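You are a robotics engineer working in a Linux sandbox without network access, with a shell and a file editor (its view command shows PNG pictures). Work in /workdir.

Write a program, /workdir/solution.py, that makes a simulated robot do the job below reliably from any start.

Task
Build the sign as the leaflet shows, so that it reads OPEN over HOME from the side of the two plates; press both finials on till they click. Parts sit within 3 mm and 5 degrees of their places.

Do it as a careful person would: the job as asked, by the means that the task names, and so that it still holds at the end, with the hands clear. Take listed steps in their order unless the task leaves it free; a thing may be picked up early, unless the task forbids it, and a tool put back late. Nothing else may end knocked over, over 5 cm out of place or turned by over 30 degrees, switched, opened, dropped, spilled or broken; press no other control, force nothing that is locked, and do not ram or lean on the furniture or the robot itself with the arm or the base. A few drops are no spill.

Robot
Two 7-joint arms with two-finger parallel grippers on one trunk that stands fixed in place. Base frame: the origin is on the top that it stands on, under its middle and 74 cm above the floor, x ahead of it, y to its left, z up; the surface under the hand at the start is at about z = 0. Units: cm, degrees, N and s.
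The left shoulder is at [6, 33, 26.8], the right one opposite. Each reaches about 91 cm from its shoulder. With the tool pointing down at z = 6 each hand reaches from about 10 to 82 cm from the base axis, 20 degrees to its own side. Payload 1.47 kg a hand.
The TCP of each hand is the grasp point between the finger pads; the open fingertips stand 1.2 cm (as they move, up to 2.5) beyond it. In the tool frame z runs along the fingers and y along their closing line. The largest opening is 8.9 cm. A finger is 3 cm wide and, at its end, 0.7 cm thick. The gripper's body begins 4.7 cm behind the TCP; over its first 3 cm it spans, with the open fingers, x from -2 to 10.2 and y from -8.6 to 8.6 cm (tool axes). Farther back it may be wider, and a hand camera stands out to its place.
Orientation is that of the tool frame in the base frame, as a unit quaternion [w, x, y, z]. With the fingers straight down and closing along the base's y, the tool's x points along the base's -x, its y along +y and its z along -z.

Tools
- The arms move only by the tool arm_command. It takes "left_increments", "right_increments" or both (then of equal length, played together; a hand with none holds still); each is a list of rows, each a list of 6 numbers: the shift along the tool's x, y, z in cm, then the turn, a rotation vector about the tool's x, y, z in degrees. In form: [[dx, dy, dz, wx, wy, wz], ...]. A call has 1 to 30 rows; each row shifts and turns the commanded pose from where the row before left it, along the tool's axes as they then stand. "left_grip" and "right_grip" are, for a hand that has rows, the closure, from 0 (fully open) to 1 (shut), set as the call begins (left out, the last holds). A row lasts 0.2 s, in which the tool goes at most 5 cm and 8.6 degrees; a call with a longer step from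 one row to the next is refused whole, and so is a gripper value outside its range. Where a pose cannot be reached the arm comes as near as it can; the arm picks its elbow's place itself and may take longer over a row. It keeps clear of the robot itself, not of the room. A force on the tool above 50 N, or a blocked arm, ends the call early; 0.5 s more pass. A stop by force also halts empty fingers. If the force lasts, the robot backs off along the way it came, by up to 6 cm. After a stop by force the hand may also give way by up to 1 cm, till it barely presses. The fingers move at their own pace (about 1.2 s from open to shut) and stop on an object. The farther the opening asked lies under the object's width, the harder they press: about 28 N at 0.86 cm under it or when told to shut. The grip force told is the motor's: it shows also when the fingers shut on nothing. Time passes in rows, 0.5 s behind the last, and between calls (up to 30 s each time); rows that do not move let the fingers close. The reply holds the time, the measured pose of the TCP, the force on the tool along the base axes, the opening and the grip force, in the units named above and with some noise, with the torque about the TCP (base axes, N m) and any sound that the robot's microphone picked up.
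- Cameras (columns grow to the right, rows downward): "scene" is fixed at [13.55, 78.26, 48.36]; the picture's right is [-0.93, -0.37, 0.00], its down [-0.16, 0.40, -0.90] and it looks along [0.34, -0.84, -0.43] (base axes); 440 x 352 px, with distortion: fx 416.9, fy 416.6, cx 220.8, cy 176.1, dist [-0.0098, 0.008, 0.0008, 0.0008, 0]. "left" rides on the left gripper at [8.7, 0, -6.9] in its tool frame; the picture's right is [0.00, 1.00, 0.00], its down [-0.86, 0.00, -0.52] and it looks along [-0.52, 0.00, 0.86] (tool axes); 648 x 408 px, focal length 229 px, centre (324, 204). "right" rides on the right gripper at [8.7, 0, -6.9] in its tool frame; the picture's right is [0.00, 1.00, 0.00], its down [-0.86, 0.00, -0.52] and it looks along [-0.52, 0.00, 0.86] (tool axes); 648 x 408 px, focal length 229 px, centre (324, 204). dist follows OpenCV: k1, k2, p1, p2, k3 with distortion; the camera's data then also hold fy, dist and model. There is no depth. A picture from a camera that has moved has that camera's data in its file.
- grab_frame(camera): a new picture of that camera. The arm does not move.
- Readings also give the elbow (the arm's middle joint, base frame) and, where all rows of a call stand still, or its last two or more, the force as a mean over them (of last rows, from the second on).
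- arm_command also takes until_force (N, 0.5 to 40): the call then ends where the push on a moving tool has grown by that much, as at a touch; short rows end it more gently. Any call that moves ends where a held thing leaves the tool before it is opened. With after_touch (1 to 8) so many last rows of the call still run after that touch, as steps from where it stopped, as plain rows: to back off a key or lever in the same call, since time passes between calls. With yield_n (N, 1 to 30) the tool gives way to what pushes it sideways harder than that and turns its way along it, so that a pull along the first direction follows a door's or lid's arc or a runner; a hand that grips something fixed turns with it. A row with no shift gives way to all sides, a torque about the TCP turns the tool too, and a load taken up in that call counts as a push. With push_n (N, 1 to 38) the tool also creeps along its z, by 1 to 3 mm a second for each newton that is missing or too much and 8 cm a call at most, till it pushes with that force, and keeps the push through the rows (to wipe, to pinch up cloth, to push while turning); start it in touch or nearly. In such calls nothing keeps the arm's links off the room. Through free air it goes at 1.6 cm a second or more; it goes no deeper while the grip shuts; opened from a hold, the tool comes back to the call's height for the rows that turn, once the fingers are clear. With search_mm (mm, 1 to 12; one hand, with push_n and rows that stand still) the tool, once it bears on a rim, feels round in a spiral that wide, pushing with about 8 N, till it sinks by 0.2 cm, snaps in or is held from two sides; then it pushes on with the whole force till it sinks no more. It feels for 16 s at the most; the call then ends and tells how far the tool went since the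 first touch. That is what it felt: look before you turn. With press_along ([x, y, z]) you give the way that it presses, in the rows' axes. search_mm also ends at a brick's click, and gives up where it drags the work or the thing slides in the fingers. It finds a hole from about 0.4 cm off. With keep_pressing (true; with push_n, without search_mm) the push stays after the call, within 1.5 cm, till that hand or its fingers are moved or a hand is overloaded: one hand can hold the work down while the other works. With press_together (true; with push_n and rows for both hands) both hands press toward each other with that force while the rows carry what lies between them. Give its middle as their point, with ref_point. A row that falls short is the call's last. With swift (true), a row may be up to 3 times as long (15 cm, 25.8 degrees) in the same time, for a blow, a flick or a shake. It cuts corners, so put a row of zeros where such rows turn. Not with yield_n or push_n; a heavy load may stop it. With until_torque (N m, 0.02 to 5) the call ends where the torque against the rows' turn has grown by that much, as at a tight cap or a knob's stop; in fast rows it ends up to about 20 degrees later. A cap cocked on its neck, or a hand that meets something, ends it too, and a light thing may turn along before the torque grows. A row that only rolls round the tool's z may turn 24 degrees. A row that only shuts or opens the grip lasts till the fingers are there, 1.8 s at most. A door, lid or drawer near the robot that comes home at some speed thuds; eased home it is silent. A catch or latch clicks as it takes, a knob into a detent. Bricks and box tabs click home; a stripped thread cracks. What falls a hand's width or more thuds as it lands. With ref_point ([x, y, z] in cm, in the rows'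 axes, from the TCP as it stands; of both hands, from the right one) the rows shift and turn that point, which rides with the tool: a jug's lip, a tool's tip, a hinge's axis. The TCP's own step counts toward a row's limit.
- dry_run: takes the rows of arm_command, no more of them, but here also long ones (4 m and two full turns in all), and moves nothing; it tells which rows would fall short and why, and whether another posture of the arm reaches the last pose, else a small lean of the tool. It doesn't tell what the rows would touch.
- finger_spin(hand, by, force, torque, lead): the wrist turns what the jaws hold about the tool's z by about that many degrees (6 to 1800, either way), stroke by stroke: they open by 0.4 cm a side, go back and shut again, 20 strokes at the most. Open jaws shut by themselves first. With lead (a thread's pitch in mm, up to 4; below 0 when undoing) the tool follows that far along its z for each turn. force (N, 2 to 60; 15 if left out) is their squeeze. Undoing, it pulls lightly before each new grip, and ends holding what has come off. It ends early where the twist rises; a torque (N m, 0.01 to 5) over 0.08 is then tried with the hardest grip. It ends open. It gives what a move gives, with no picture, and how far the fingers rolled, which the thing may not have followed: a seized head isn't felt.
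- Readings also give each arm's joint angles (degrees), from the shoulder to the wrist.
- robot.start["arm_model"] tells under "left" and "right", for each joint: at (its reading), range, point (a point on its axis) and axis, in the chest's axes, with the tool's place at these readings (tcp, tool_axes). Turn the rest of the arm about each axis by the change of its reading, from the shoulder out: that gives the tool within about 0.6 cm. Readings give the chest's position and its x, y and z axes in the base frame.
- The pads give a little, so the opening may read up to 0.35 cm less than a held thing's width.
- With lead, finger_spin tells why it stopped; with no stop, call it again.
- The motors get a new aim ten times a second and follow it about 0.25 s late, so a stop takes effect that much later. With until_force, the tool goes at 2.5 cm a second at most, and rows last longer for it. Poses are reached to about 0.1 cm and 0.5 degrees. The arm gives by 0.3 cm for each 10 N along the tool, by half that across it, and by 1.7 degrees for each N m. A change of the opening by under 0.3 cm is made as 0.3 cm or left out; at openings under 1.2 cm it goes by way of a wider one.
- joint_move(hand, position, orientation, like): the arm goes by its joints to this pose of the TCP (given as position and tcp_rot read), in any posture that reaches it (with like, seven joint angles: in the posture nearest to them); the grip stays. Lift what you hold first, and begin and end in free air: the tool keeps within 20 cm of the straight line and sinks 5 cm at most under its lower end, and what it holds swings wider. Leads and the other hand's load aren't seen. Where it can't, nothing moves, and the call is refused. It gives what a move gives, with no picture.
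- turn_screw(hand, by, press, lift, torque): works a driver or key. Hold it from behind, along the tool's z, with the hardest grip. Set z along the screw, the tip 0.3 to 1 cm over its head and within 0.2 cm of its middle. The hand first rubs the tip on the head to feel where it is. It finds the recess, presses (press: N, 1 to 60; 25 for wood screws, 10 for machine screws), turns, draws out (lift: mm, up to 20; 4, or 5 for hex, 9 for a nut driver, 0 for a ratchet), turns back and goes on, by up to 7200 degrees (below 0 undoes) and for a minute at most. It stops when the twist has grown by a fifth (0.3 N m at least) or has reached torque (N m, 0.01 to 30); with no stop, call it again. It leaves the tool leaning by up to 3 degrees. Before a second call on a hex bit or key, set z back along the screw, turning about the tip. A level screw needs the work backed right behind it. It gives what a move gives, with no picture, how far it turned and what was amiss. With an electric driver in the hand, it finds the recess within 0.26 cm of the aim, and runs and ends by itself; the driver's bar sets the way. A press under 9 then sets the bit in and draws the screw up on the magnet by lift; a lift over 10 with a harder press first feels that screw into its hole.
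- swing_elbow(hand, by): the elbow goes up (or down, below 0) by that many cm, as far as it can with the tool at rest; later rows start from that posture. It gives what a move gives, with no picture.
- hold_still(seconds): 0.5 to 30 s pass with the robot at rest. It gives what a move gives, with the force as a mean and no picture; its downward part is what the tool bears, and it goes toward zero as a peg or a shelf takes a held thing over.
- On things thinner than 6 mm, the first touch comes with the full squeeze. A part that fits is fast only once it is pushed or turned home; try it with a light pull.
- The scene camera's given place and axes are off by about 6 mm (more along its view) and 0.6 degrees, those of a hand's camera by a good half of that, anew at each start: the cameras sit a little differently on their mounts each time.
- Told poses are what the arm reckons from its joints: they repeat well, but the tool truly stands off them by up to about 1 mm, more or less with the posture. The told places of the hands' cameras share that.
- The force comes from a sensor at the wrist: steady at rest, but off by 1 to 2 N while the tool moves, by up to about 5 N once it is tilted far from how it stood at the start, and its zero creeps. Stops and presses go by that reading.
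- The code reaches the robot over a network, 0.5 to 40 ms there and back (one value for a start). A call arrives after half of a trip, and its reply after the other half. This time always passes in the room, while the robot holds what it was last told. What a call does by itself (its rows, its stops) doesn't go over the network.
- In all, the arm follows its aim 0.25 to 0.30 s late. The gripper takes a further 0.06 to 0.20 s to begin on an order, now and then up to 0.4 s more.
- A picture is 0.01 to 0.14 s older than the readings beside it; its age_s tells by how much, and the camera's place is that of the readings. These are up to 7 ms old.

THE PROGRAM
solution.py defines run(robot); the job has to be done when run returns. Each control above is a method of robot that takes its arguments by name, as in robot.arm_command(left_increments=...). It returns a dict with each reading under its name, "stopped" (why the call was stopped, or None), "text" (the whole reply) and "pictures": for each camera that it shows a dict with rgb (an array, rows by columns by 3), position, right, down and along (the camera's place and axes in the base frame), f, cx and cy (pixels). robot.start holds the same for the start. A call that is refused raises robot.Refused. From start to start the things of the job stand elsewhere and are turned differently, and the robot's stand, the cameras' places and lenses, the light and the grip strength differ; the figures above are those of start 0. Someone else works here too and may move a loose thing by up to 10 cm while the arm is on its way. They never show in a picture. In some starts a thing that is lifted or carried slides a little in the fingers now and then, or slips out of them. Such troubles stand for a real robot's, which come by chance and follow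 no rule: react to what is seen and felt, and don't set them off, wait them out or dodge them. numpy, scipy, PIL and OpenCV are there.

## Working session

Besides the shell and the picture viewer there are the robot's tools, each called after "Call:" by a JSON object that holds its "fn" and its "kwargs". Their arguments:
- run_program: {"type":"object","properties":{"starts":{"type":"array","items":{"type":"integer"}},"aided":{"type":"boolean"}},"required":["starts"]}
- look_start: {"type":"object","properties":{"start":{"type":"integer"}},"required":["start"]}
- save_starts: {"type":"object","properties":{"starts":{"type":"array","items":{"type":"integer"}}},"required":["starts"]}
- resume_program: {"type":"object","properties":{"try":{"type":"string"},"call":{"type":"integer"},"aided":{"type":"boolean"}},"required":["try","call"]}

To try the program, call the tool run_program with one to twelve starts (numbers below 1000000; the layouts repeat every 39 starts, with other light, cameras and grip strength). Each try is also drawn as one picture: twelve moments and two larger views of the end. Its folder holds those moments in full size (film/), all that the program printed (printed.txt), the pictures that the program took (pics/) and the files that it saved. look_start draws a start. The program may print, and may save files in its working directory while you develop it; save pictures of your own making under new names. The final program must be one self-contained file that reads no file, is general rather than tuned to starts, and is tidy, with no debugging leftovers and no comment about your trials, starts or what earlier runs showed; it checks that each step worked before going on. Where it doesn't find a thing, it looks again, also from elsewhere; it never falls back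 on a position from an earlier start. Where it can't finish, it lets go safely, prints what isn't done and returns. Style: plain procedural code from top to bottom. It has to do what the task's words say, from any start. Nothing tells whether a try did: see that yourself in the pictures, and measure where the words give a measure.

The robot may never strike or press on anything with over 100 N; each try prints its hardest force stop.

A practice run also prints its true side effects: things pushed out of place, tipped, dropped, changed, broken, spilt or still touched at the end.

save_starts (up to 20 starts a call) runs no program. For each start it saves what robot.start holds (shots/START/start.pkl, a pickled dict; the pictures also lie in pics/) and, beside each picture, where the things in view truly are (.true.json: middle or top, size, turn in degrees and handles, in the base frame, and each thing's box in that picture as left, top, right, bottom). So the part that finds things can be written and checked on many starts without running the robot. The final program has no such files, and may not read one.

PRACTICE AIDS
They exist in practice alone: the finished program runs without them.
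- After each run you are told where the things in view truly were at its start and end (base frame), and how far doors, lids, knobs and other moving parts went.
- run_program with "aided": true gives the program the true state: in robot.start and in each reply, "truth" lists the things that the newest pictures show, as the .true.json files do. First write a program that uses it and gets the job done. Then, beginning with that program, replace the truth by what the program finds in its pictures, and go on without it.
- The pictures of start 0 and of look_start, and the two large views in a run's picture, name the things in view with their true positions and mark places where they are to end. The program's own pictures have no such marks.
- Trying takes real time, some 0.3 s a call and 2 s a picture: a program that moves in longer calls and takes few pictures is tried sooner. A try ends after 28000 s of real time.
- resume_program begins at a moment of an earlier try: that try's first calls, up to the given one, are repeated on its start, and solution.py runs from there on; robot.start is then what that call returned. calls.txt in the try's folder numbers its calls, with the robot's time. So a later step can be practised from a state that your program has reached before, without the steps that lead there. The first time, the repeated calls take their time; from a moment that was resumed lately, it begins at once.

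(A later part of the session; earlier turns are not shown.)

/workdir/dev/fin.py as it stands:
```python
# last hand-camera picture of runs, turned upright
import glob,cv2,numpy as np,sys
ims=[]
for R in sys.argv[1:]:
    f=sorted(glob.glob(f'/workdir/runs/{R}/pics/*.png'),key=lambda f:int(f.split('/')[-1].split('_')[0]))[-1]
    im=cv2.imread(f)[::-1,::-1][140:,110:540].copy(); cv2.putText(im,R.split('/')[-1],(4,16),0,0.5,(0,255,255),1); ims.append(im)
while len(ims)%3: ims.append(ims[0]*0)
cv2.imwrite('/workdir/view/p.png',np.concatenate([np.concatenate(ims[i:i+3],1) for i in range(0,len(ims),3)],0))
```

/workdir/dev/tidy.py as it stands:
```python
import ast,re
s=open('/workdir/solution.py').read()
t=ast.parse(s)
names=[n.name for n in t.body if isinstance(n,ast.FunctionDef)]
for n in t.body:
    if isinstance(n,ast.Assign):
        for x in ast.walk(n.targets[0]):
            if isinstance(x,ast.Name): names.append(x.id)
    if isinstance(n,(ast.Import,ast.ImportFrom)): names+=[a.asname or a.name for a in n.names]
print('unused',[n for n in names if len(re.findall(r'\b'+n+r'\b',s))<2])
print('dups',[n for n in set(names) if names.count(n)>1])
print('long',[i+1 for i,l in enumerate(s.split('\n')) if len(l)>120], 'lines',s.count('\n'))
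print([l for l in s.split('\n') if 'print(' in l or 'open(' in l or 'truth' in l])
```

Call:
{"fn": "run_program", "kwargs": {"starts": [122,130,131,132,133,134,135,136,137,138,139]}}

```text
start 122: the program ran to its end; ended at 1930 s after 922 calls; force stops 0; side effects: none; picture: runs/049_start122/film.png
truly, at the start (base frame, cm): sign plinth middle [33.7, -2.2, 1.5], turned -94.0 degrees; letter rail middle [46.3, -10.2, 1.1], turned -92.0 degrees; block letter middle [44.5, 13.9, 3.4], turned -102.0 degrees; block letter middle [54.8, 31.1, 3.4], turned -66.0 degrees; block letter middle [39.1, 22.4, 3.4], turned 142.0 degrees; block letter middle [20.2, 18.5, 3.4], turned -105.0 degrees; block letter middle [7.7, 5.1, 3.4], turned 113.0 degrees; block letter middle [18.1, 5.3, 3.4], turned -176.0 degrees; block letter middle [34.1, 32.8, 3.4], turned 105.0 degrees; block letter middle [20.4, 27.2, 3.4], turned 18.0 degrees; sign post middle [26.8, -33.9, 0.9], turned 99.0 degrees; sign post middle [33.0, -33.7, 0.9], turned 86.0 degrees; day plate middle [8.9, -18.9, 1.8], turned 85.0 degrees; time plate middle [21.5, -9.5, 1.8], turned -44.0 degrees; ball finial middle [47.2, -38.9, 1.3], turned -18.0 degrees; ball finial middle [49.2, -32.8, 1.3], turned -135.0 degrees
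truly, at the end (base frame, cm): sign plinth middle [33.7, -2.2, 1.5], turned -94.0 degrees; letter rail middle [35.3, -2.3, 11.9], turned -94.0 degrees; block letter middle [36.0, 7.0, 4.8], turned -94.0 degrees; block letter middle [35.5, 0.8, 4.8], turned 86.0 degrees; block letter middle [35.1, -5.4, 4.8], turned 86.0 degrees; block letter middle [34.7, -11.6, 4.8], turned -94.0 degrees; block letter middle [35.9, 7.0, 14.8], turned -94.0 degrees; block letter middle [35.5, 0.8, 14.8], turned -94.0 degrees; block letter middle [35.1, -5.4, 14.8], turned -94.0 degrees; block letter middle [34.6, -11.5, 14.8], turned -94.0 degrees; sign post middle [34.2, -17.3, 7.9], turned 86.0 degrees; sign post middle [36.4, 12.6, 7.9], turned -4.0 degrees; day plate middle [30.4, 2.5, 3.2], turned 86.0 degrees; time plate middle [29.6, -8.9, 3.2], turned -94.0 degrees; ball finial middle [34.2, -17.3, 14.8], turned -79.0 degrees; ball finial middle [36.4, 12.6, 14.8], turned 101.0 degrees
The sign is built.

start 130: the program ran to its end; ended at 976 s after 553 calls; force stops 0; side effects: none; picture: runs/049_start130/film.png
truly, at the start (base frame, cm): sign plinth middle [39.0, -13.0, 1.5], turned -90.0 degrees; letter rail middle [27.3, -8.5, 1.1], turned -90.0 degrees; block letter middle [49.3, -11.5, 3.4], turned -130.0 degrees; block letter middle [17.8, 6.5, 3.4], turned -15.0 degrees; block letter middle [36.5, 12.1, 3.4], turned -94.0 degrees; block letter middle [49.8, 9.2, 3.4], turned 103.0 degrees; block letter middle [41.5, 17.7, 3.4], turned 39.0 degrees; block letter middle [15.9, -8.7, 3.4], turned 155.0 degrees; block letter middle [49.8, 18.4, 3.4], turned 96.0 degrees; block letter middle [34.4, 20.7, 3.4], turned -22.0 degrees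; sign post middle [39.0, -42.5, 0.9], turned 89.0 degrees; sign post middle [52.9, -42.3, 0.9], turned 100.0 degrees; day plate middle [21.0, -19.5, 1.8], turned 111.0 degrees; time plate middle [51.1, -19.4, 1.8], turned 96.0 degrees; ball finial middle [26.8, -47.1, 1.3], turned -116.0 degrees; ball finial middle [25.9, -37.5, 1.3], turned 99.0 degrees
truly, at the end (base frame, cm): sign plinth middle [39.0, -13.0, 1.5], turned -90.0 degrees; letter rail middle [40.7, -13.0, 11.9], turned 90.0 degrees; block letter middle [40.6, -3.6, 4.8], turned 90.0 degrees; block letter middle [40.6, -9.9, 4.8], turned 90.0 degrees; block letter middle [40.6, -16.0, 4.8], turned 90.0 degrees; block letter middle [40.6, -22.3, 4.8], turned -90.0 degrees; block letter middle [40.6, -3.7, 14.8], turned -90.0 degrees; block letter middle [40.7, -9.9, 14.8], turned -90.0 degrees; block letter middle [40.7, -16.1, 14.8], turned -90.0 degrees; block letter middle [40.7, -22.3, 14.8], turned -90.0 degrees; sign post middle [40.6, -28.0, 7.9], turned 90.0 degrees; sign post middle [40.6, 2.0, 7.9], turned -90.0 degrees; day plate middle [35.4, -8.5, 3.2], turned 90.0 degrees; time plate middle [35.4, -20.0, 3.2], turned 90.0 degrees; ball finial middle [40.6, 2.0, 14.8], turned 28.0 degrees; ball finial middle [40.6, -28.0, 14.8], turned -45.0 degrees
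The sign is built.

start 131: the program ran to its end; ended at 1008 s after 544 calls; force stops 0; side effects: none; picture: runs/049_start131/film.png
truly, at the start (base frame, cm): sign plinth middle [38.5, -16.3, 1.5], turned -90.0 degrees; letter rail middle [26.9, -19.7, 1.1], turned -91.0 degrees; block letter middle [54.1, 19.6, 3.4], turned -35.0 degrees; block letter middle [45.9, 22.7, 3.4], turned -82.0 degrees; block letter middle [32.0, 11.0, 3.4], turned -121.0 degrees; block letter middle [20.4, 17.3, 3.4], turned -145.0 degrees; block letter middle [49.3, -9.1, 3.4], turned 109.0 degrees; block letter middle [38.6, 9.7, 3.4], turned -46.0 degrees; block letter middle [21.7, 3.3, 3.4], turned 28.0 degrees; block letter middle [20.4, 27.1, 3.4], turned -39.0 degrees; sign post middle [40.0, -43.5, 0.9], turned 90.0 degrees; sign post middle [55.1, -41.9, 0.9], turned 109.0 degrees; day plate middle [18.9, -35.4, 1.8], turned -72.0 degrees; time plate middle [13.2, -13.5, 1.8], turned -22.0 degrees; ball finial middle [35.1, -41.4, 1.3], turned -124.0 degrees; ball finial middle [49.6, -27.6, 1.3], turned -15.0 degrees
truly, at the end (base frame, cm): sign plinth middle [38.5, -16.3, 1.5], turned -90.0 degrees; letter rail middle [40.2, -16.3, 11.9], turned -90.0 degrees; block letter middle [40.1, -6.9, 4.8], turned 90.0 degrees; block letter middle [40.1, -7.0, 14.8], turned 91.0 degrees; block letter middle [40.2, -19.4, 4.8], turned -90.0 degrees; block letter middle [40.2, -25.6, 4.8], turned -90.0 degrees; block letter middle [40.1, -13.2, 4.8], turned 90.0 degrees; block letter middle [40.2, -13.2, 14.8], turned -89.0 degrees; block letter middle [40.3, -19.3, 14.8], turned -90.0 degrees; block letter middle [40.3, -25.6, 14.8], turned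 -90.0 degrees; sign post middle [40.3, -31.3, 7.9], turned 180.0 degrees; sign post middle [40.1, -1.3, 7.9], turned 0.0 degrees; day plate middle [34.9, -11.8, 3.2], turned 90.0 degrees; time plate middle [35.0, -23.3, 3.2], turned -90.0 degrees; ball finial middle [40.1, -1.3, 14.8], turned 135.0 degrees; ball finial middle [40.3, -31.3, 14.8], turned -44.0 degrees
The sign is built.

start 132: the program ran to its end; ended at 838 s after 402 calls; force stops 0; side effects: none; picture: runs/049_start132/film.png
truly, at the start (base frame, cm): sign plinth middle [40.7, -4.4, 1.5], turned -89.0 degrees; letter rail middle [17.5, -9.6, 1.1], turned -94.0 degrees; block letter middle [21.3, 32.1, 3.4], turned -28.0 degrees; block letter middle [50.3, 36.1, 3.4], turned -39.0 degrees; block letter middle [39.1, 34.7, 3.4], turned 59.0 degrees; block letter middle [54.7, 30.1, 3.4], turned -158.0 degrees; block letter middle [47.8, 23.2, 3.4], turned -79.0 degrees; block letter middle [25.3, 16.6, 3.4], turned -74.0 degrees; block letter middle [51.8, 9.9, 3.4], turned -102.0 degrees; block letter middle [41.6, 21.0, 3.4], turned -14.0 degrees; sign post middle [35.1, -30.8, 0.9], turned 96.0 degrees; sign post middle [42.6, -37.8, 0.9], turned 81.0 degrees; day plate middle [26.4, -20.9, 1.8], turned 127.0 degrees; time plate middle [51.2, -20.7, 1.8], turned 115.0 degrees; ball finial middle [62.1, -33.4, 1.3], turned -56.0 degrees; ball finial middle [50.7, -34.8, 1.3], turned 149.0 degrees
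truly, at the end (base frame, cm): sign plinth middle [40.7, -4.4, 1.5], turned -89.0 degrees; letter rail middle [42.4, -4.4, 11.9], turned 91.0 degrees; block letter middle [42.2, 5.0, 4.8], turned -89.0 degrees; block letter middle [42.3, -1.2, 4.8], turned -89.0 degrees; block letter middle [42.4, -7.4, 4.8], turned 91.0 degrees; block letter middle [54.7, 30.1, 3.4], turned -158.0 degrees; block letter middle [47.8, 23.2, 3.4], turned -79.0 degrees; block letter middle [25.3, 16.6, 3.4], turned -74.0 degrees; block letter middle [42.5, -13.7, 4.8], turned -89.0 degrees; block letter middle [41.6, 21.0, 3.4], turned -14.0 degrees; sign post middle [42.1, 10.6, 7.9], turned 1.0 degrees; sign post middle [42.6, -19.4, 7.9], turned 91.0 degrees; day plate middle [26.4, -20.9, 1.8], turned 127.0 degrees; time plate middle [51.2, -20.7, 1.8], turned 115.0 degrees; ball finial middle [71.6, -63.8, 1.3], turned 6.0 degrees; ball finial middle [42.1, 10.6, 14.8], turned 166.0 degrees
Not done: finial, O, P, E, N, day, time

start 133: the program ran to its end; ended at 846 s after 504 calls; force stops 0; side effects: none; picture: runs/049_start133/film.png
truly, at the start (base frame, cm): sign plinth middle [38.1, -0.8, 1.5], turned -91.0 degrees; letter rail middle [25.0, 2.1, 1.1], turned -83.0 degrees; block letter middle [13.4, 0.9, 3.4], turned -91.0 degrees; block letter middle [27.2, 23.7, 3.4], turned -70.0 degrees; block letter middle [7.2, 15.3, 3.4], turned 115.0 degrees; block letter middle [22.9, 39.3, 3.4], turned 122.0 degrees; block letter middle [27.2, 30.3, 3.4], turned -155.0 degrees; block letter middle [38.8, 31.1, 3.4], turned 52.0 degrees; block letter middle [50.3, 24.5, 3.4], turned 35.0 degrees; block letter middle [49.8, 30.5, 3.4], turned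 -38.0 degrees; sign post middle [40.1, -34.5, 0.9], turned 90.0 degrees; sign post middle [47.5, -33.1, 0.9], turned 68.0 degrees; day plate middle [31.9, -24.3, 1.8], turned -10.0 degrees; time plate middle [27.0, -31.7, 1.8], turned 135.0 degrees; ball finial middle [49.1, -14.0, 1.3], turned -41.0 degrees; ball finial middle [65.3, -36.5, 1.3], turned 11.0 degrees
truly, at the end (base frame, cm): sign plinth middle [38.1, -0.8, 1.5], turned -91.0 degrees; letter rail middle [39.7, -0.8, 11.9], turned 90.0 degrees; block letter middle [39.7, 8.6, 4.8], turned 89.0 degrees; block letter middle [39.8, 2.3, 4.8], turned -90.0 degrees; block letter middle [39.6, -3.8, 4.8], turned -90.0 degrees; block letter middle [39.7, -3.9, 14.8], turned -90.0 degrees; block letter middle [39.8, 8.6, 14.8], turned 90.0 degrees; block letter middle [39.8, 2.3, 14.8], turned -90.0 degrees; block letter middle [39.6, -10.0, 4.8], turned -91.0 degrees; block letter middle [39.7, -10.0, 14.8], turned -90.0 degrees; sign post middle [39.6, -15.7, 7.9], turned 89.0 degrees; sign post middle [39.8, 14.2, 7.9], turned -1.0 degrees; day plate middle [34.5, 3.7, 3.2], turned 89.0 degrees; time plate middle [34.4, -7.7, 3.2], turned -91.0 degrees; ball finial middle [39.8, 14.2, 14.8], turned 90.0 degrees; ball finial middle [39.6, -15.7, 14.8], turned -45.0 degrees
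The sign is built.

start 134: the program ran to its end; ended at 897 s after 505 calls; force stops 0; side effects: none; picture: runs/049_start134/film.png
truly, at the start (base frame, cm): sign plinth middle [38.5, -5.4, 1.5], turned -88.0 degrees; letter rail middle [27.1, -5.9, 1.1], turned -89.0 degrees; block letter middle [65.5, 25.4, 3.4], turned -107.0 degrees; block letter middle [49.6, 9.9, 3.4], turned -85.0 degrees; block letter middle [42.6, 19.7, 3.4], turned -46.0 degrees; block letter middle [31.6, 32.7, 3.4], turned -14.0 degrees; block letter middle [39.2, 37.0, 3.4], turned 96.0 degrees; block letter middle [47.0, 29.5, 3.4], turned -53.0 degrees; block letter middle [31.6, 18.1, 3.4], turned 91.0 degrees; block letter middle [18.9, 8.7, 3.4], turned -105.0 degrees; sign post middle [49.7, -24.6, 0.9], turned 90.0 degrees; sign post middle [39.9, -32.2, 0.9], turned 81.0 degrees; day plate middle [10.9, -5.1, 1.8], turned 55.0 degrees; time plate middle [23.5, -36.0, 1.8], turned 175.0 degrees; ball finial middle [50.0, 0.1, 1.3], turned 149.0 degrees; ball finial middle [65.2, -36.3, 1.3], turned 61.0 degrees
truly, at the end (base frame, cm): sign plinth middle [38.5, -5.4, 1.5], turned -88.0 degrees; letter rail middle [40.1, -5.3, 11.9], turned -88.0 degrees; block letter middle [39.8, 4.0, 4.8], turned 92.0 degrees; block letter middle [40.0, -2.2, 4.8], turned 92.0 degrees; block letter middle [40.2, -8.4, 4.8], turned -89.0 degrees; block letter middle [40.2, -8.5, 14.8], turned -88.0 degrees; block letter middle [39.8, 4.0, 14.8], turned -88.0 degrees; block letter middle [39.9, -2.2, 14.8], turned -88.0 degrees; block letter middle [40.4, -14.6, 4.8], turned -88.0 degrees; block letter middle [40.4, -14.6, 14.8], turned -88.0 degrees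; sign post middle [39.6, 9.6, 7.9], turned -178.0 degrees; sign post middle [40.6, -20.3, 7.9], turned 92.0 degrees; day plate middle [34.7, -1.0, 3.2], turned 92.0 degrees; time plate middle [35.1, -12.5, 3.2], turned -88.0 degrees; ball finial middle [40.6, -20.3, 14.8], turned -71.0 degrees; ball finial middle [39.6, 9.6, 14.8], turned -166.0 degrees
The sign is built.

start 135: the program ran to its end; ended at 927 s after 520 calls; force stops 0; side effects: none; picture: runs/049_start135/film.png
truly, at the start (base frame, cm): sign plinth middle [39.0, -3.0, 1.5], turned -90.0 degrees; letter rail middle [16.9, -16.0, 1.1], turned 95.0 degrees; block letter middle [11.0, 21.1, 3.4], turned -76.0 degrees; block letter middle [25.6, -2.6, 3.4], turned -90.0 degrees; block letter middle [26.3, 9.1, 3.4], turned -6.0 degrees; block letter middle [28.7, 17.0, 3.4], turned -162.0 degrees; block letter middle [50.6, 25.9, 3.4], turned 100.0 degrees; block letter middle [29.2, 26.2, 3.4], turned -106.0 degrees; block letter middle [49.1, 1.0, 3.4], turned -96.0 degrees; block letter middle [39.4, 33.0, 3.4], turned 59.0 degrees; sign post middle [35.6, -29.6, 0.9], turned 86.0 degrees; sign post middle [42.9, -32.7, 0.9], turned 107.0 degrees; day plate middle [20.5, -36.2, 1.8], turned 4.0 degrees; time plate middle [26.6, -10.9, 1.8], turned -147.0 degrees; ball finial middle [52.3, -31.6, 1.3], turned 104.0 degrees; ball finial middle [50.5, -26.2, 1.3], turned -46.0 degrees
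truly, at the end (base frame, cm): sign plinth middle [39.0, -3.0, 1.5], turned -90.0 degrees; letter rail middle [40.7, -3.0, 11.9], turned 90.0 degrees; block letter middle [40.6, 6.4, 4.8], turned -90.0 degrees; block letter middle [40.7, 6.3, 14.8], turned -90.0 degrees; block letter middle [40.6, -6.1, 4.8], turned 90.0 degrees; block letter middle [40.6, -12.3, 4.8], turned -90.0 degrees; block letter middle [40.6, 0.1, 4.8], turned -90.0 degrees; block letter middle [40.7, 0.1, 14.8], turned -90.0 degrees; block letter middle [40.6, -6.1, 14.8], turned -90.0 degrees; block letter middle [40.7, -12.3, 14.8], turned -90.0 degrees; sign post middle [40.6, 12.0, 7.9], turned 0.0 degrees; sign post middle [40.6, -18.0, 7.9], turned -180.0 degrees; day plate middle [35.4, 1.5, 3.2], turned 90.0 degrees; time plate middle [35.4, -10.0, 3.2], turned 90.0 degrees; ball finial middle [40.6, 12.0, 14.8], turned 180.0 degrees; ball finial middle [40.6, -18.0, 14.8], turned -45.0 degrees
The sign is built.

start 136: the program ran to its end; ended at 1140 s after 591 calls; force stops 0; side effects: none; picture: runs/049_start136/film.png
truly, at the start (base frame, cm): sign plinth middle [36.9, -25.3, 1.5], turned -93.0 degrees; letter rail middle [20.9, -27.7, 1.1], turned 84.0 degrees; block letter middle [27.7, 2.0, 3.4], turned 119.0 degrees; block letter middle [34.7, -1.1, 3.4], turned -164.0 degrees; block letter middle [14.2, 16.6, 3.4], turned -179.0 degrees; block letter middle [10.4, 11.4, 3.4], turned 31.0 degrees; block letter middle [40.9, 20.8, 3.4], turned 4.0 degrees; block letter middle [48.1, 4.3, 3.4], turned -169.0 degrees; block letter middle [10.2, -6.2, 3.4], turned 127.0 degrees; block letter middle [18.1, -6.1, 3.4], turned -169.0 degrees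; sign post middle [42.2, -53.1, 0.9], turned 90.0 degrees; sign post middle [50.1, -51.5, 0.9], turned 97.0 degrees; day plate middle [32.4, -49.4, 1.8], turned -143.0 degrees; ball finial middle [50.6, -40.9, 1.3], turned 112.0 degrees; ball finial middle [48.5, -30.6, 1.3], turned -120.0 degrees; sign leaflet middle [64.6, -20.1, 13.3], turned -89.0 degrees
truly, at the end (base frame, cm): sign plinth middle [36.9, -25.3, 1.5], turned -93.0 degrees; letter rail middle [38.5, -25.4, 11.9], turned 87.0 degrees; block letter middle [39.0, -16.1, 4.8], turned 87.0 degrees; block letter middle [39.0, -16.1, 14.8], turned 87.0 degrees; block letter middle [38.4, -28.5, 4.8], turned -93.0 degrees; block letter middle [38.1, -34.7, 4.8], turned -93.0 degrees; block letter middle [38.7, -22.3, 4.8], turned -93.0 degrees; block letter middle [38.7, -22.3, 14.8], turned -93.0 degrees; block letter middle [38.4, -28.5, 14.8], turned -93.0 degrees; block letter middle [38.1, -34.6, 14.8], turned -93.0 degrees; sign post middle [37.8, -40.4, 7.9], turned 177.0 degrees; sign post middle [39.2, -10.4, 7.9], turned -93.0 degrees; day plate middle [33.6, -20.6, 3.2], turned 87.0 degrees; time plate middle [33.0, -32.1, 3.2], turned -93.0 degrees; ball finial middle [39.2, -10.4, 14.8], turned 42.0 degrees; ball finial middle [37.8, -40.4, 14.8], turned -41.0 degrees
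The sign is built.

start 137: the program ran to its end; ended at 878 s after 485 calls; force stops 0; side effects: none; picture: runs/049_start137/film.png
truly, at the start (base frame, cm): sign plinth middle [39.8, -33.3, 1.5], turned -88.0 degrees; letter rail middle [19.7, -31.7, 1.1], turned -73.0 degrees; block letter middle [50.7, -25.9, 3.4], turned -137.0 degrees; block letter middle [27.1, -11.0, 3.4], turned 108.0 degrees; block letter middle [28.8, 8.7, 3.4], turned -163.0 degrees; block letter middle [45.0, -10.3, 3.4], turned 86.0 degrees; block letter middle [38.7, -10.0, 3.4], turned 102.0 degrees; block letter middle [13.1, -11.5, 3.4], turned -139.0 degrees; block letter middle [60.3, -1.1, 3.4], turned 45.0 degrees; block letter middle [36.0, 1.7, 3.4], turned -2.0 degrees; sign post middle [50.9, -56.6, 0.9], turned 84.0 degrees; sign post middle [44.5, -64.4, 0.9], turned 80.0 degrees; day plate middle [8.0, -59.6, 1.8], turned 26.0 degrees; time plate middle [29.9, -56.8, 1.8], turned -122.0 degrees; ball finial middle [51.2, -33.9, 1.3], turned 162.0 degrees; ball finial middle [23.1, -60.1, 1.3], turned -173.0 degrees
truly, at the end (base frame, cm): sign plinth middle [39.8, -33.3, 1.5], turned -88.0 degrees; letter rail middle [41.5, -33.3, 11.9], turned -88.0 degrees; block letter middle [41.0, -24.0, 4.8], turned -88.0 degrees; block letter middle [41.1, -24.0, 14.8], turned 92.0 degrees; block letter middle [41.6, -36.4, 4.8], turned -88.0 degrees; block letter middle [41.9, -42.5, 4.8], turned -88.0 degrees; block letter middle [41.3, -30.2, 4.8], turned -88.0 degrees; block letter middle [41.3, -30.2, 14.8], turned -88.0 degrees; block letter middle [41.6, -36.4, 14.8], turned -88.0 degrees; block letter middle [41.9, -42.5, 14.8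], turned -88.0 degrees; sign post middle [40.8, -18.3, 7.9], turned -88.0 degrees; sign post middle [42.0, -48.3, 7.9], turned 92.0 degrees; day plate middle [36.0, -29.0, 3.2], turned -88.0 degrees; time plate middle [36.5, -40.5, 3.2], turned -87.0 degrees; ball finial middle [42.0, -48.3, 14.8], turned -43.0 degrees; ball finial middle [40.8, -18.3, 14.8], turned 33.0 degrees
The sign is built.

start 138: the program ran to its end; ended at 907 s after 515 calls; force stops 0; side effects: none; picture: runs/049_start138/film.png
truly, at the start (base frame, cm): sign plinth middle [39.0, -43.0, 1.5], turned -90.0 degrees; letter rail middle [16.3, -58.3, 1.1], turned 94.0 degrees; block letter middle [50.4, -19.2, 3.4], turned 12.0 degrees; block letter middle [38.6, -21.7, 3.4], turned 4.0 degrees; block letter middle [11.4, -3.0, 3.4], turned -78.0 degrees; block letter middle [26.3, -16.7, 3.4], turned -145.0 degrees; block letter middle [18.8, -9.3, 3.4], turned -57.0 degrees; block letter middle [60.8, -14.7, 3.4], turned -127.0 degrees; block letter middle [43.7, -12.6, 3.4], turned 164.0 degrees; sign post middle [40.6, -70.5, 0.9], turned 94.0 degrees; sign post middle [49.1, -73.2, 0.9], turned 91.0 degrees; day plate middle [27.3, -52.7, 1.8], turned -117.0 degrees; time plate middle [22.5, -70.4, 1.8], turned -74.0 degrees; ball finial middle [28.0, -69.0, 1.3], turned 27.0 degrees; ball finial middle [48.9, -44.9, 1.3], turned 55.0 degrees; lamp leg middle [46.0, 7.5, 0.8], turned -90.0 degrees
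truly, at the end (base frame, cm): sign plinth middle [39.0, -43.0, 1.5], turned -90.0 degrees; letter rail middle [40.6, -42.9, 11.9], turned -90.0 degrees; block letter middle [40.6, -33.6, 4.8], turned 90.0 degrees; block letter middle [40.6, -39.9, 4.8], turned 90.0 degrees; block letter middle [40.6, -46.1, 4.8], turned -90.0 degrees; block letter middle [40.6, -52.3, 4.8], turned -90.0 degrees; block letter middle [40.7, -33.7, 14.8], turned -90.0 degrees; block letter middle [40.6, -39.8, 14.8], turned -90.0 degrees; block letter middle [40.6, -46.0, 14.8], turned -90.0 degrees; block letter middle [40.6, -52.2, 14.8], turned -90.0 degrees; sign post middle [40.6, -28.0, 7.9], turned -90.0 degrees; sign post middle [40.6, -58.0, 7.9], turned 180.0 degrees; day plate middle [35.4, -38.5, 3.2], turned -90.0 degrees; time plate middle [35.4, -50.0, 3.2], turned -90.0 degrees; ball finial middle [40.6, -28.0, 14.8], turned 44.0 degrees; ball finial middle [40.6, -58.0, 14.8], turned -165.0 degrees
The sign is built.

start 139: the program ran to its end; ended at 1437 s after 728 calls; force stops 0; side effects: none; picture: runs/049_start139/film.png
truly, at the start (base frame, cm): sign plinth middle [29.9, -41.3, 1.5], turned -90.0 degrees; letter rail middle [17.0, -40.0, 1.1], turned -99.0 degrees; block letter middle [28.5, -10.0, 3.4], turned 55.0 degrees; block letter middle [39.6, -4.0, 3.4], turned -84.0 degrees; block letter middle [40.7, -18.5, 3.4], turned -95.0 degrees; block letter middle [3.2, -7.7, 3.4], turned 163.0 degrees; block letter middle [20.8, -16.7, 3.4], turned 154.0 degrees; block letter middle [17.2, -9.7, 3.4], turned 70.0 degrees; block letter middle [2.6, -48.3, 3.4], turned -162.0 degrees; block letter middle [33.0, -16.5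, 3.4], turned -132.0 degrees; sign post middle [41.4, -73.9, 0.9], turned 101.0 degrees; sign post middle [25.7, -72.3, 0.9], turned 65.0 degrees; day plate middle [6.9, -65.6, 1.8], turned 118.0 degrees; time plate middle [41.0, -60.3, 1.8], turned -125.0 degrees; ball finial middle [15.2, -77.9, 1.3], turned -122.0 degrees; ball finial middle [41.0, -53.2, 1.3], turned 58.0 degrees
truly, at the end (base frame, cm): sign plinth middle [29.9, -41.3, 1.5], turned -90.0 degrees; letter rail middle [31.6, -41.4, 11.9], turned -90.0 degrees; block letter middle [31.5, -32.0, 4.8], turned 90.0 degrees; block letter middle [31.5, -38.2, 4.8], turned -90.0 degrees; block letter middle [31.5, -44.4, 4.8], turned 90.0 degrees; block letter middle [31.6, -44.5, 14.8], turned -90.0 degrees; block letter middle [31.6, -32.1, 14.8], turned -90.0 degrees; block letter middle [31.6, -38.3, 14.8], turned -90.0 degrees; block letter middle [31.5, -50.6, 4.8], turned -90.0 degrees; block letter middle [31.6, -50.6, 14.8], turned -90.0 degrees; sign post middle [31.5, -56.3, 7.9], turned 90.0 degrees; sign post middle [31.5, -26.3, 7.9], turned -90.0 degrees; day plate middle [26.3, -36.8, 3.2], turned -90.0 degrees; time plate middle [26.3, -48.3, 3.2], turned -90.0 degrees; ball finial middle [31.5, -26.3, 14.8], turned 29.0 degrees; ball finial middle [31.5, -56.3, 14.8], turned -30.0 degrees
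The sign is built.
```

```bash
cd /workdir; export OMP_NUM_THREADS=1; python3 dev/fin.py 049_start122 049_start130 049_start131 049_start133 049_start134 049_start135 049_start136 049_start137 049_start138 049_start139; cp view/p.png view/q.png; python3 dev/tl.py 049_start122 049_start130 049_start131 049_start132 049_start133 049_start134 049_start135 049_start136 049_start137 049_start138 049_start139 | cut -c1-320; cat dev/seq.py
```

```text
049_start122 242 pics 1929.9 s t255[ 37. -19.  22.] t571[47. -1. 22.] t796[ 40. -30.  22.] t936[ 40. -30.  22.] t1697[18.  4. 22.]
049_start130 146 pics 975.5 s 
049_start131 151 pics 1007.6 s t409[ 40. -45.  22.]
049_start132 134 pics 838.1 s t545[ 55. -35.  22.]
049_start133 138 pics 846.0 s 
049_start134 137 pics 897.2 s 
049_start135 142 pics 927.2 s t466[ 17. -16.  22.]
049_start136 162 pics 1140.1 s t382[ 42. -53.  22.] t930[  3. -55.  21.]
049_start137 137 pics 878.4 s 
049_start138 149 pics 907.1 s t364[ 49. -73.  22.]
049_start139 202 pics 1436.5 s t560[ 21. -17.  22.] t986[ 5. -9. 22.]
# seq.py RUN t0 t1 [every] [cols]
import glob,json,cv2,numpy as np,sys
R,t0,t1=sys.argv[1],float(sys.argv[2]),float(sys.argv[3]); ev=int(sys.argv[4]) if len(sys.argv)>4 else 1; n=int(sys.argv[5]) if len(sys.argv)>5 else 6
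fs=sorted(glob.glob(f'/workdir/runs/{R}/pics/*.png'),key=lambda f:int(f.split('/')[-1].split('_')[0]))[3:]
G=[l.split() for l in open(f'/workdir/runs/{R}/calls.txt') if 'grab_frame' in l]
ims=[]
for f,g in [(f,g) for f,g in zip(fs,G) if t0<=float(g[1])<=t1][::ev]:
    im=cv2.resize(cv2.imread(f),None,fx=2.3/n,fy=2.3/n,interpolation=cv2.INTER_AREA); cv2.putText(im,f"{g[1]} {f.split('_')[-1][0]}",(4,14),0,0.45,(0,255,255),1); ims.append(im)
print(len(ims))
while len(ims)%n: ims.append(ims[0]*0)
cv2.imwrite('/workdir/view/p.png',np.concatenate([np.concatenate(ims[i:i+n],1) for i in range(0,len(ims),n)],0))
```

View /workdir/view/q.png

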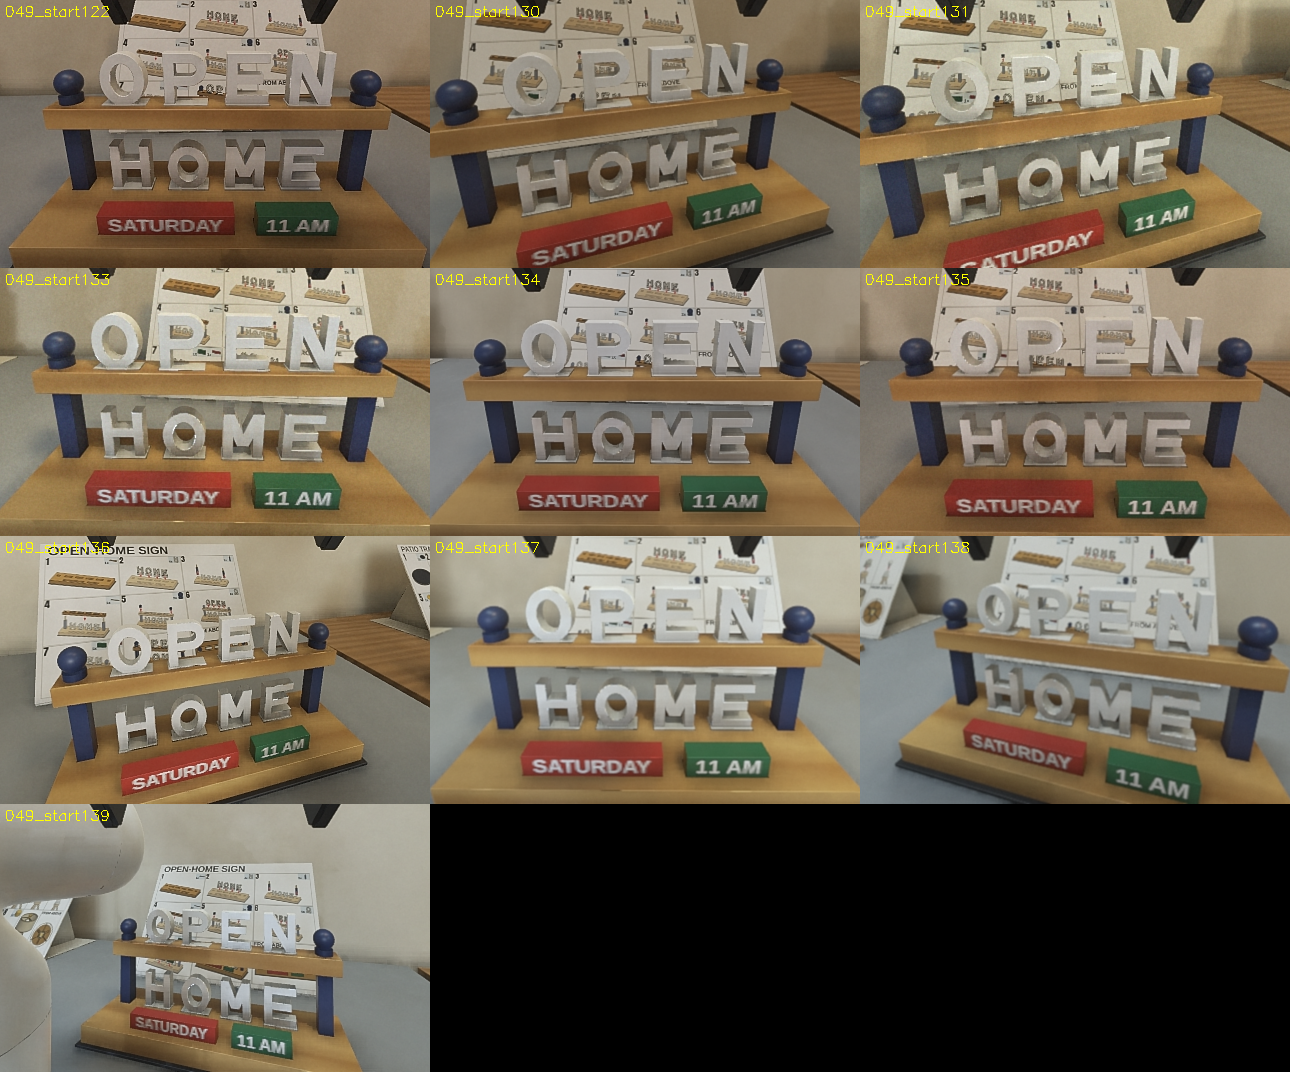

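```bash
cd /workdir; export OMP_NUM_THREADS=1; python3 dev/seq.py 049_start132 500 640 1 5; awk '$2>515 && $2<548' runs/049_start132/calls.txt | cut -c1-140
```

```text
21
271 520.1 s arm_command
272 522.1 s joint_move
273 525.2 s joint_move
274 527.4 s joint_move
275 527.4 s grab_frame
276 529.6 s arm_command
277 529.7 s grab_frame
278 531.8 s arm_command
279 531.8 s grab_frame
280 533.3 s arm_command
281 535.0 s arm_command
282 535.1 s grab_frame
283 537.3 s joint_move
284 539.0 s arm_command
285 540.6 s arm_command
286 543.7 s arm_command
287 545.3 s joint_move
288 545.3 s grab_frame
```

View /workdir/view/p.png

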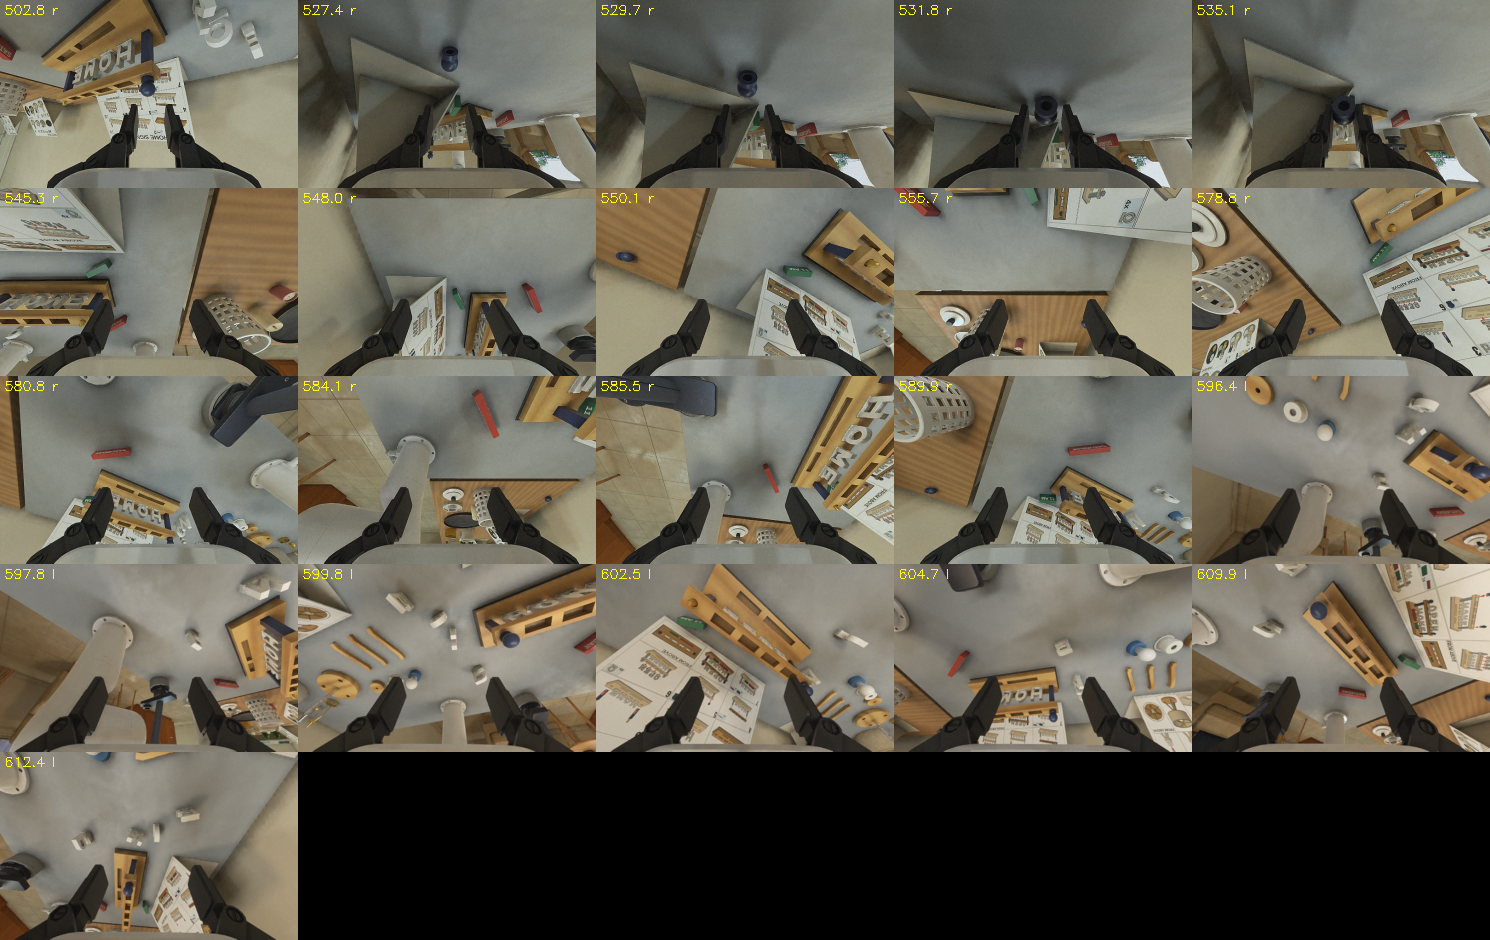

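```bash
cd /workdir; export OMP_NUM_THREADS=1; python3 dev/tl.py 049_start131 049_start135 049_start136 049_start138 049_start139 049_start122 >/dev/null; md5sum solution.py; cat src/*.py | md5sum; python3 dev/tidy.py; sed -n 1,24p solution.py; grep -n -i -E "trial|earlier run|start [0-9]|debug|todo|pickle|json" solution.py
```

```text
de922bad059cd6b23fa234e4d424b537  solution.py
de922bad059cd6b23fa234e4d424b537  -
unused []
dups []
long [] lines 2314
['    print("Not done: " + ", ".join(each["kind"] for each in undone) if undone else "The sign is built.")']
"""Builds the OPEN HOME sign in the order of its leaflet.

The hand cameras find the parts by matching solid models to the edges in the
pictures. Each part is then gripped, looked at in the hand, felt into its place
and checked there. Lengths are in cm, angles in degrees, poses are 4 x 4 matrices.
"""
from functools import lru_cache

import cv2
import numpy as np
from scipy.optimize import linear_sum_assignment
from scipy.sparse.csgraph import shortest_path
from scipy.spatial.transform import Rotation

HANDS = ("left", "right")
state = {}


# ---------------------------------------------------------------- poses

def shift(x=0.0, y=0.0, z=0.0):
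    T = np.eye(4)
    T[:3, 3] = x, y, z
    return T
```

View /workdir/view/p.png

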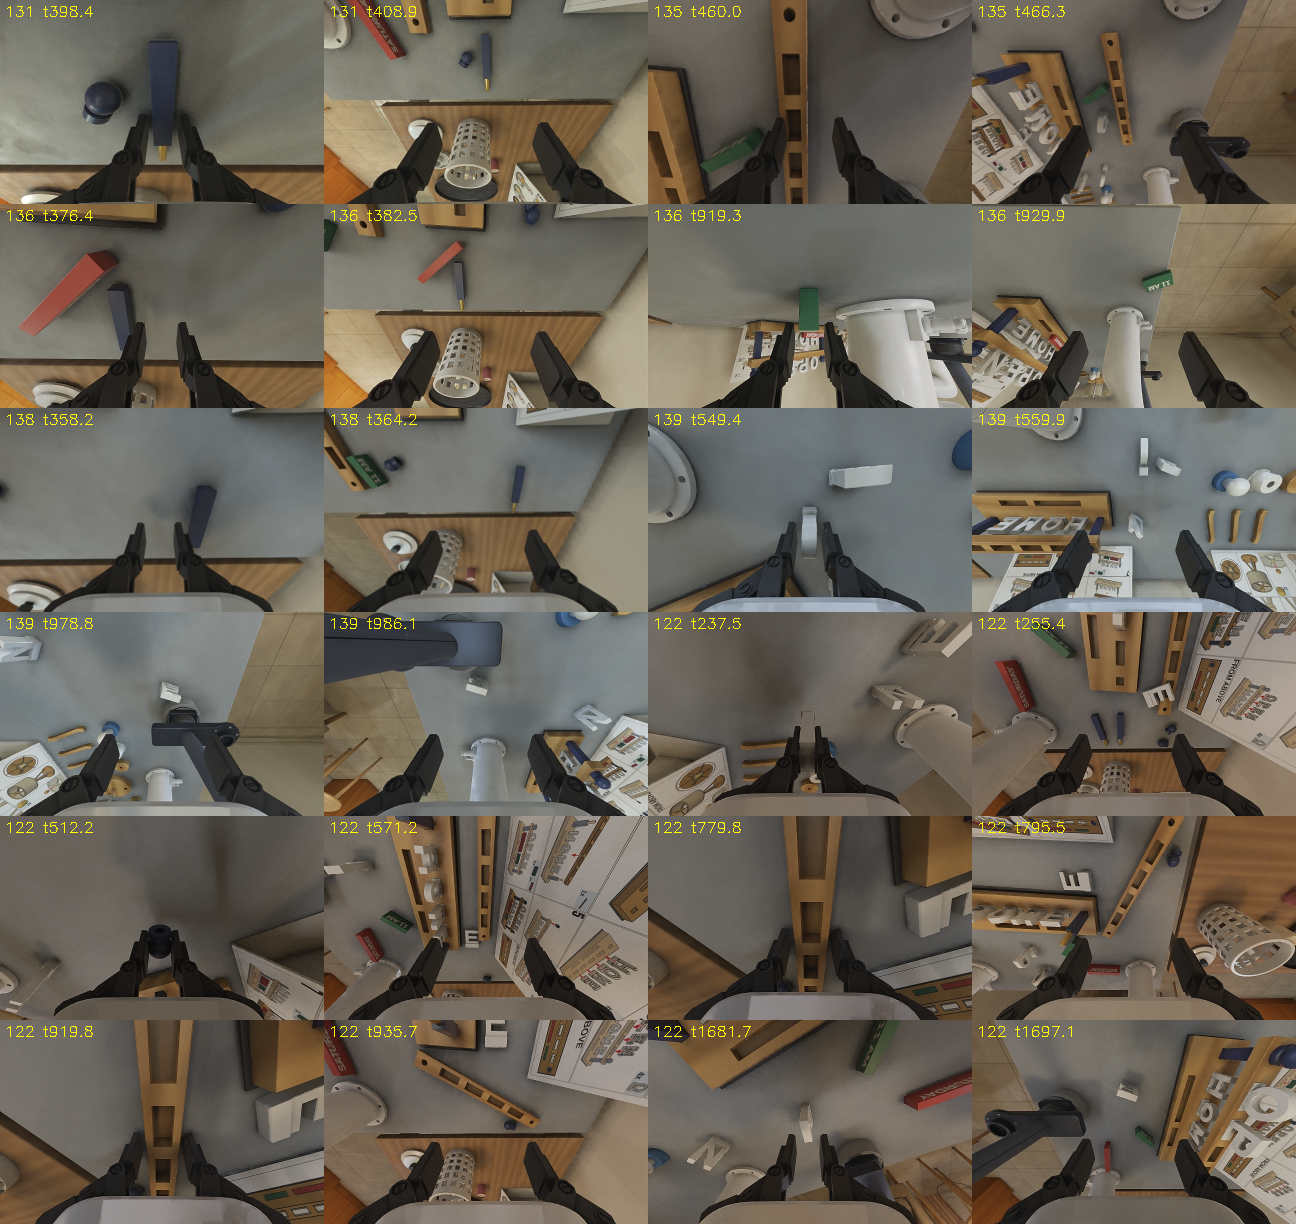

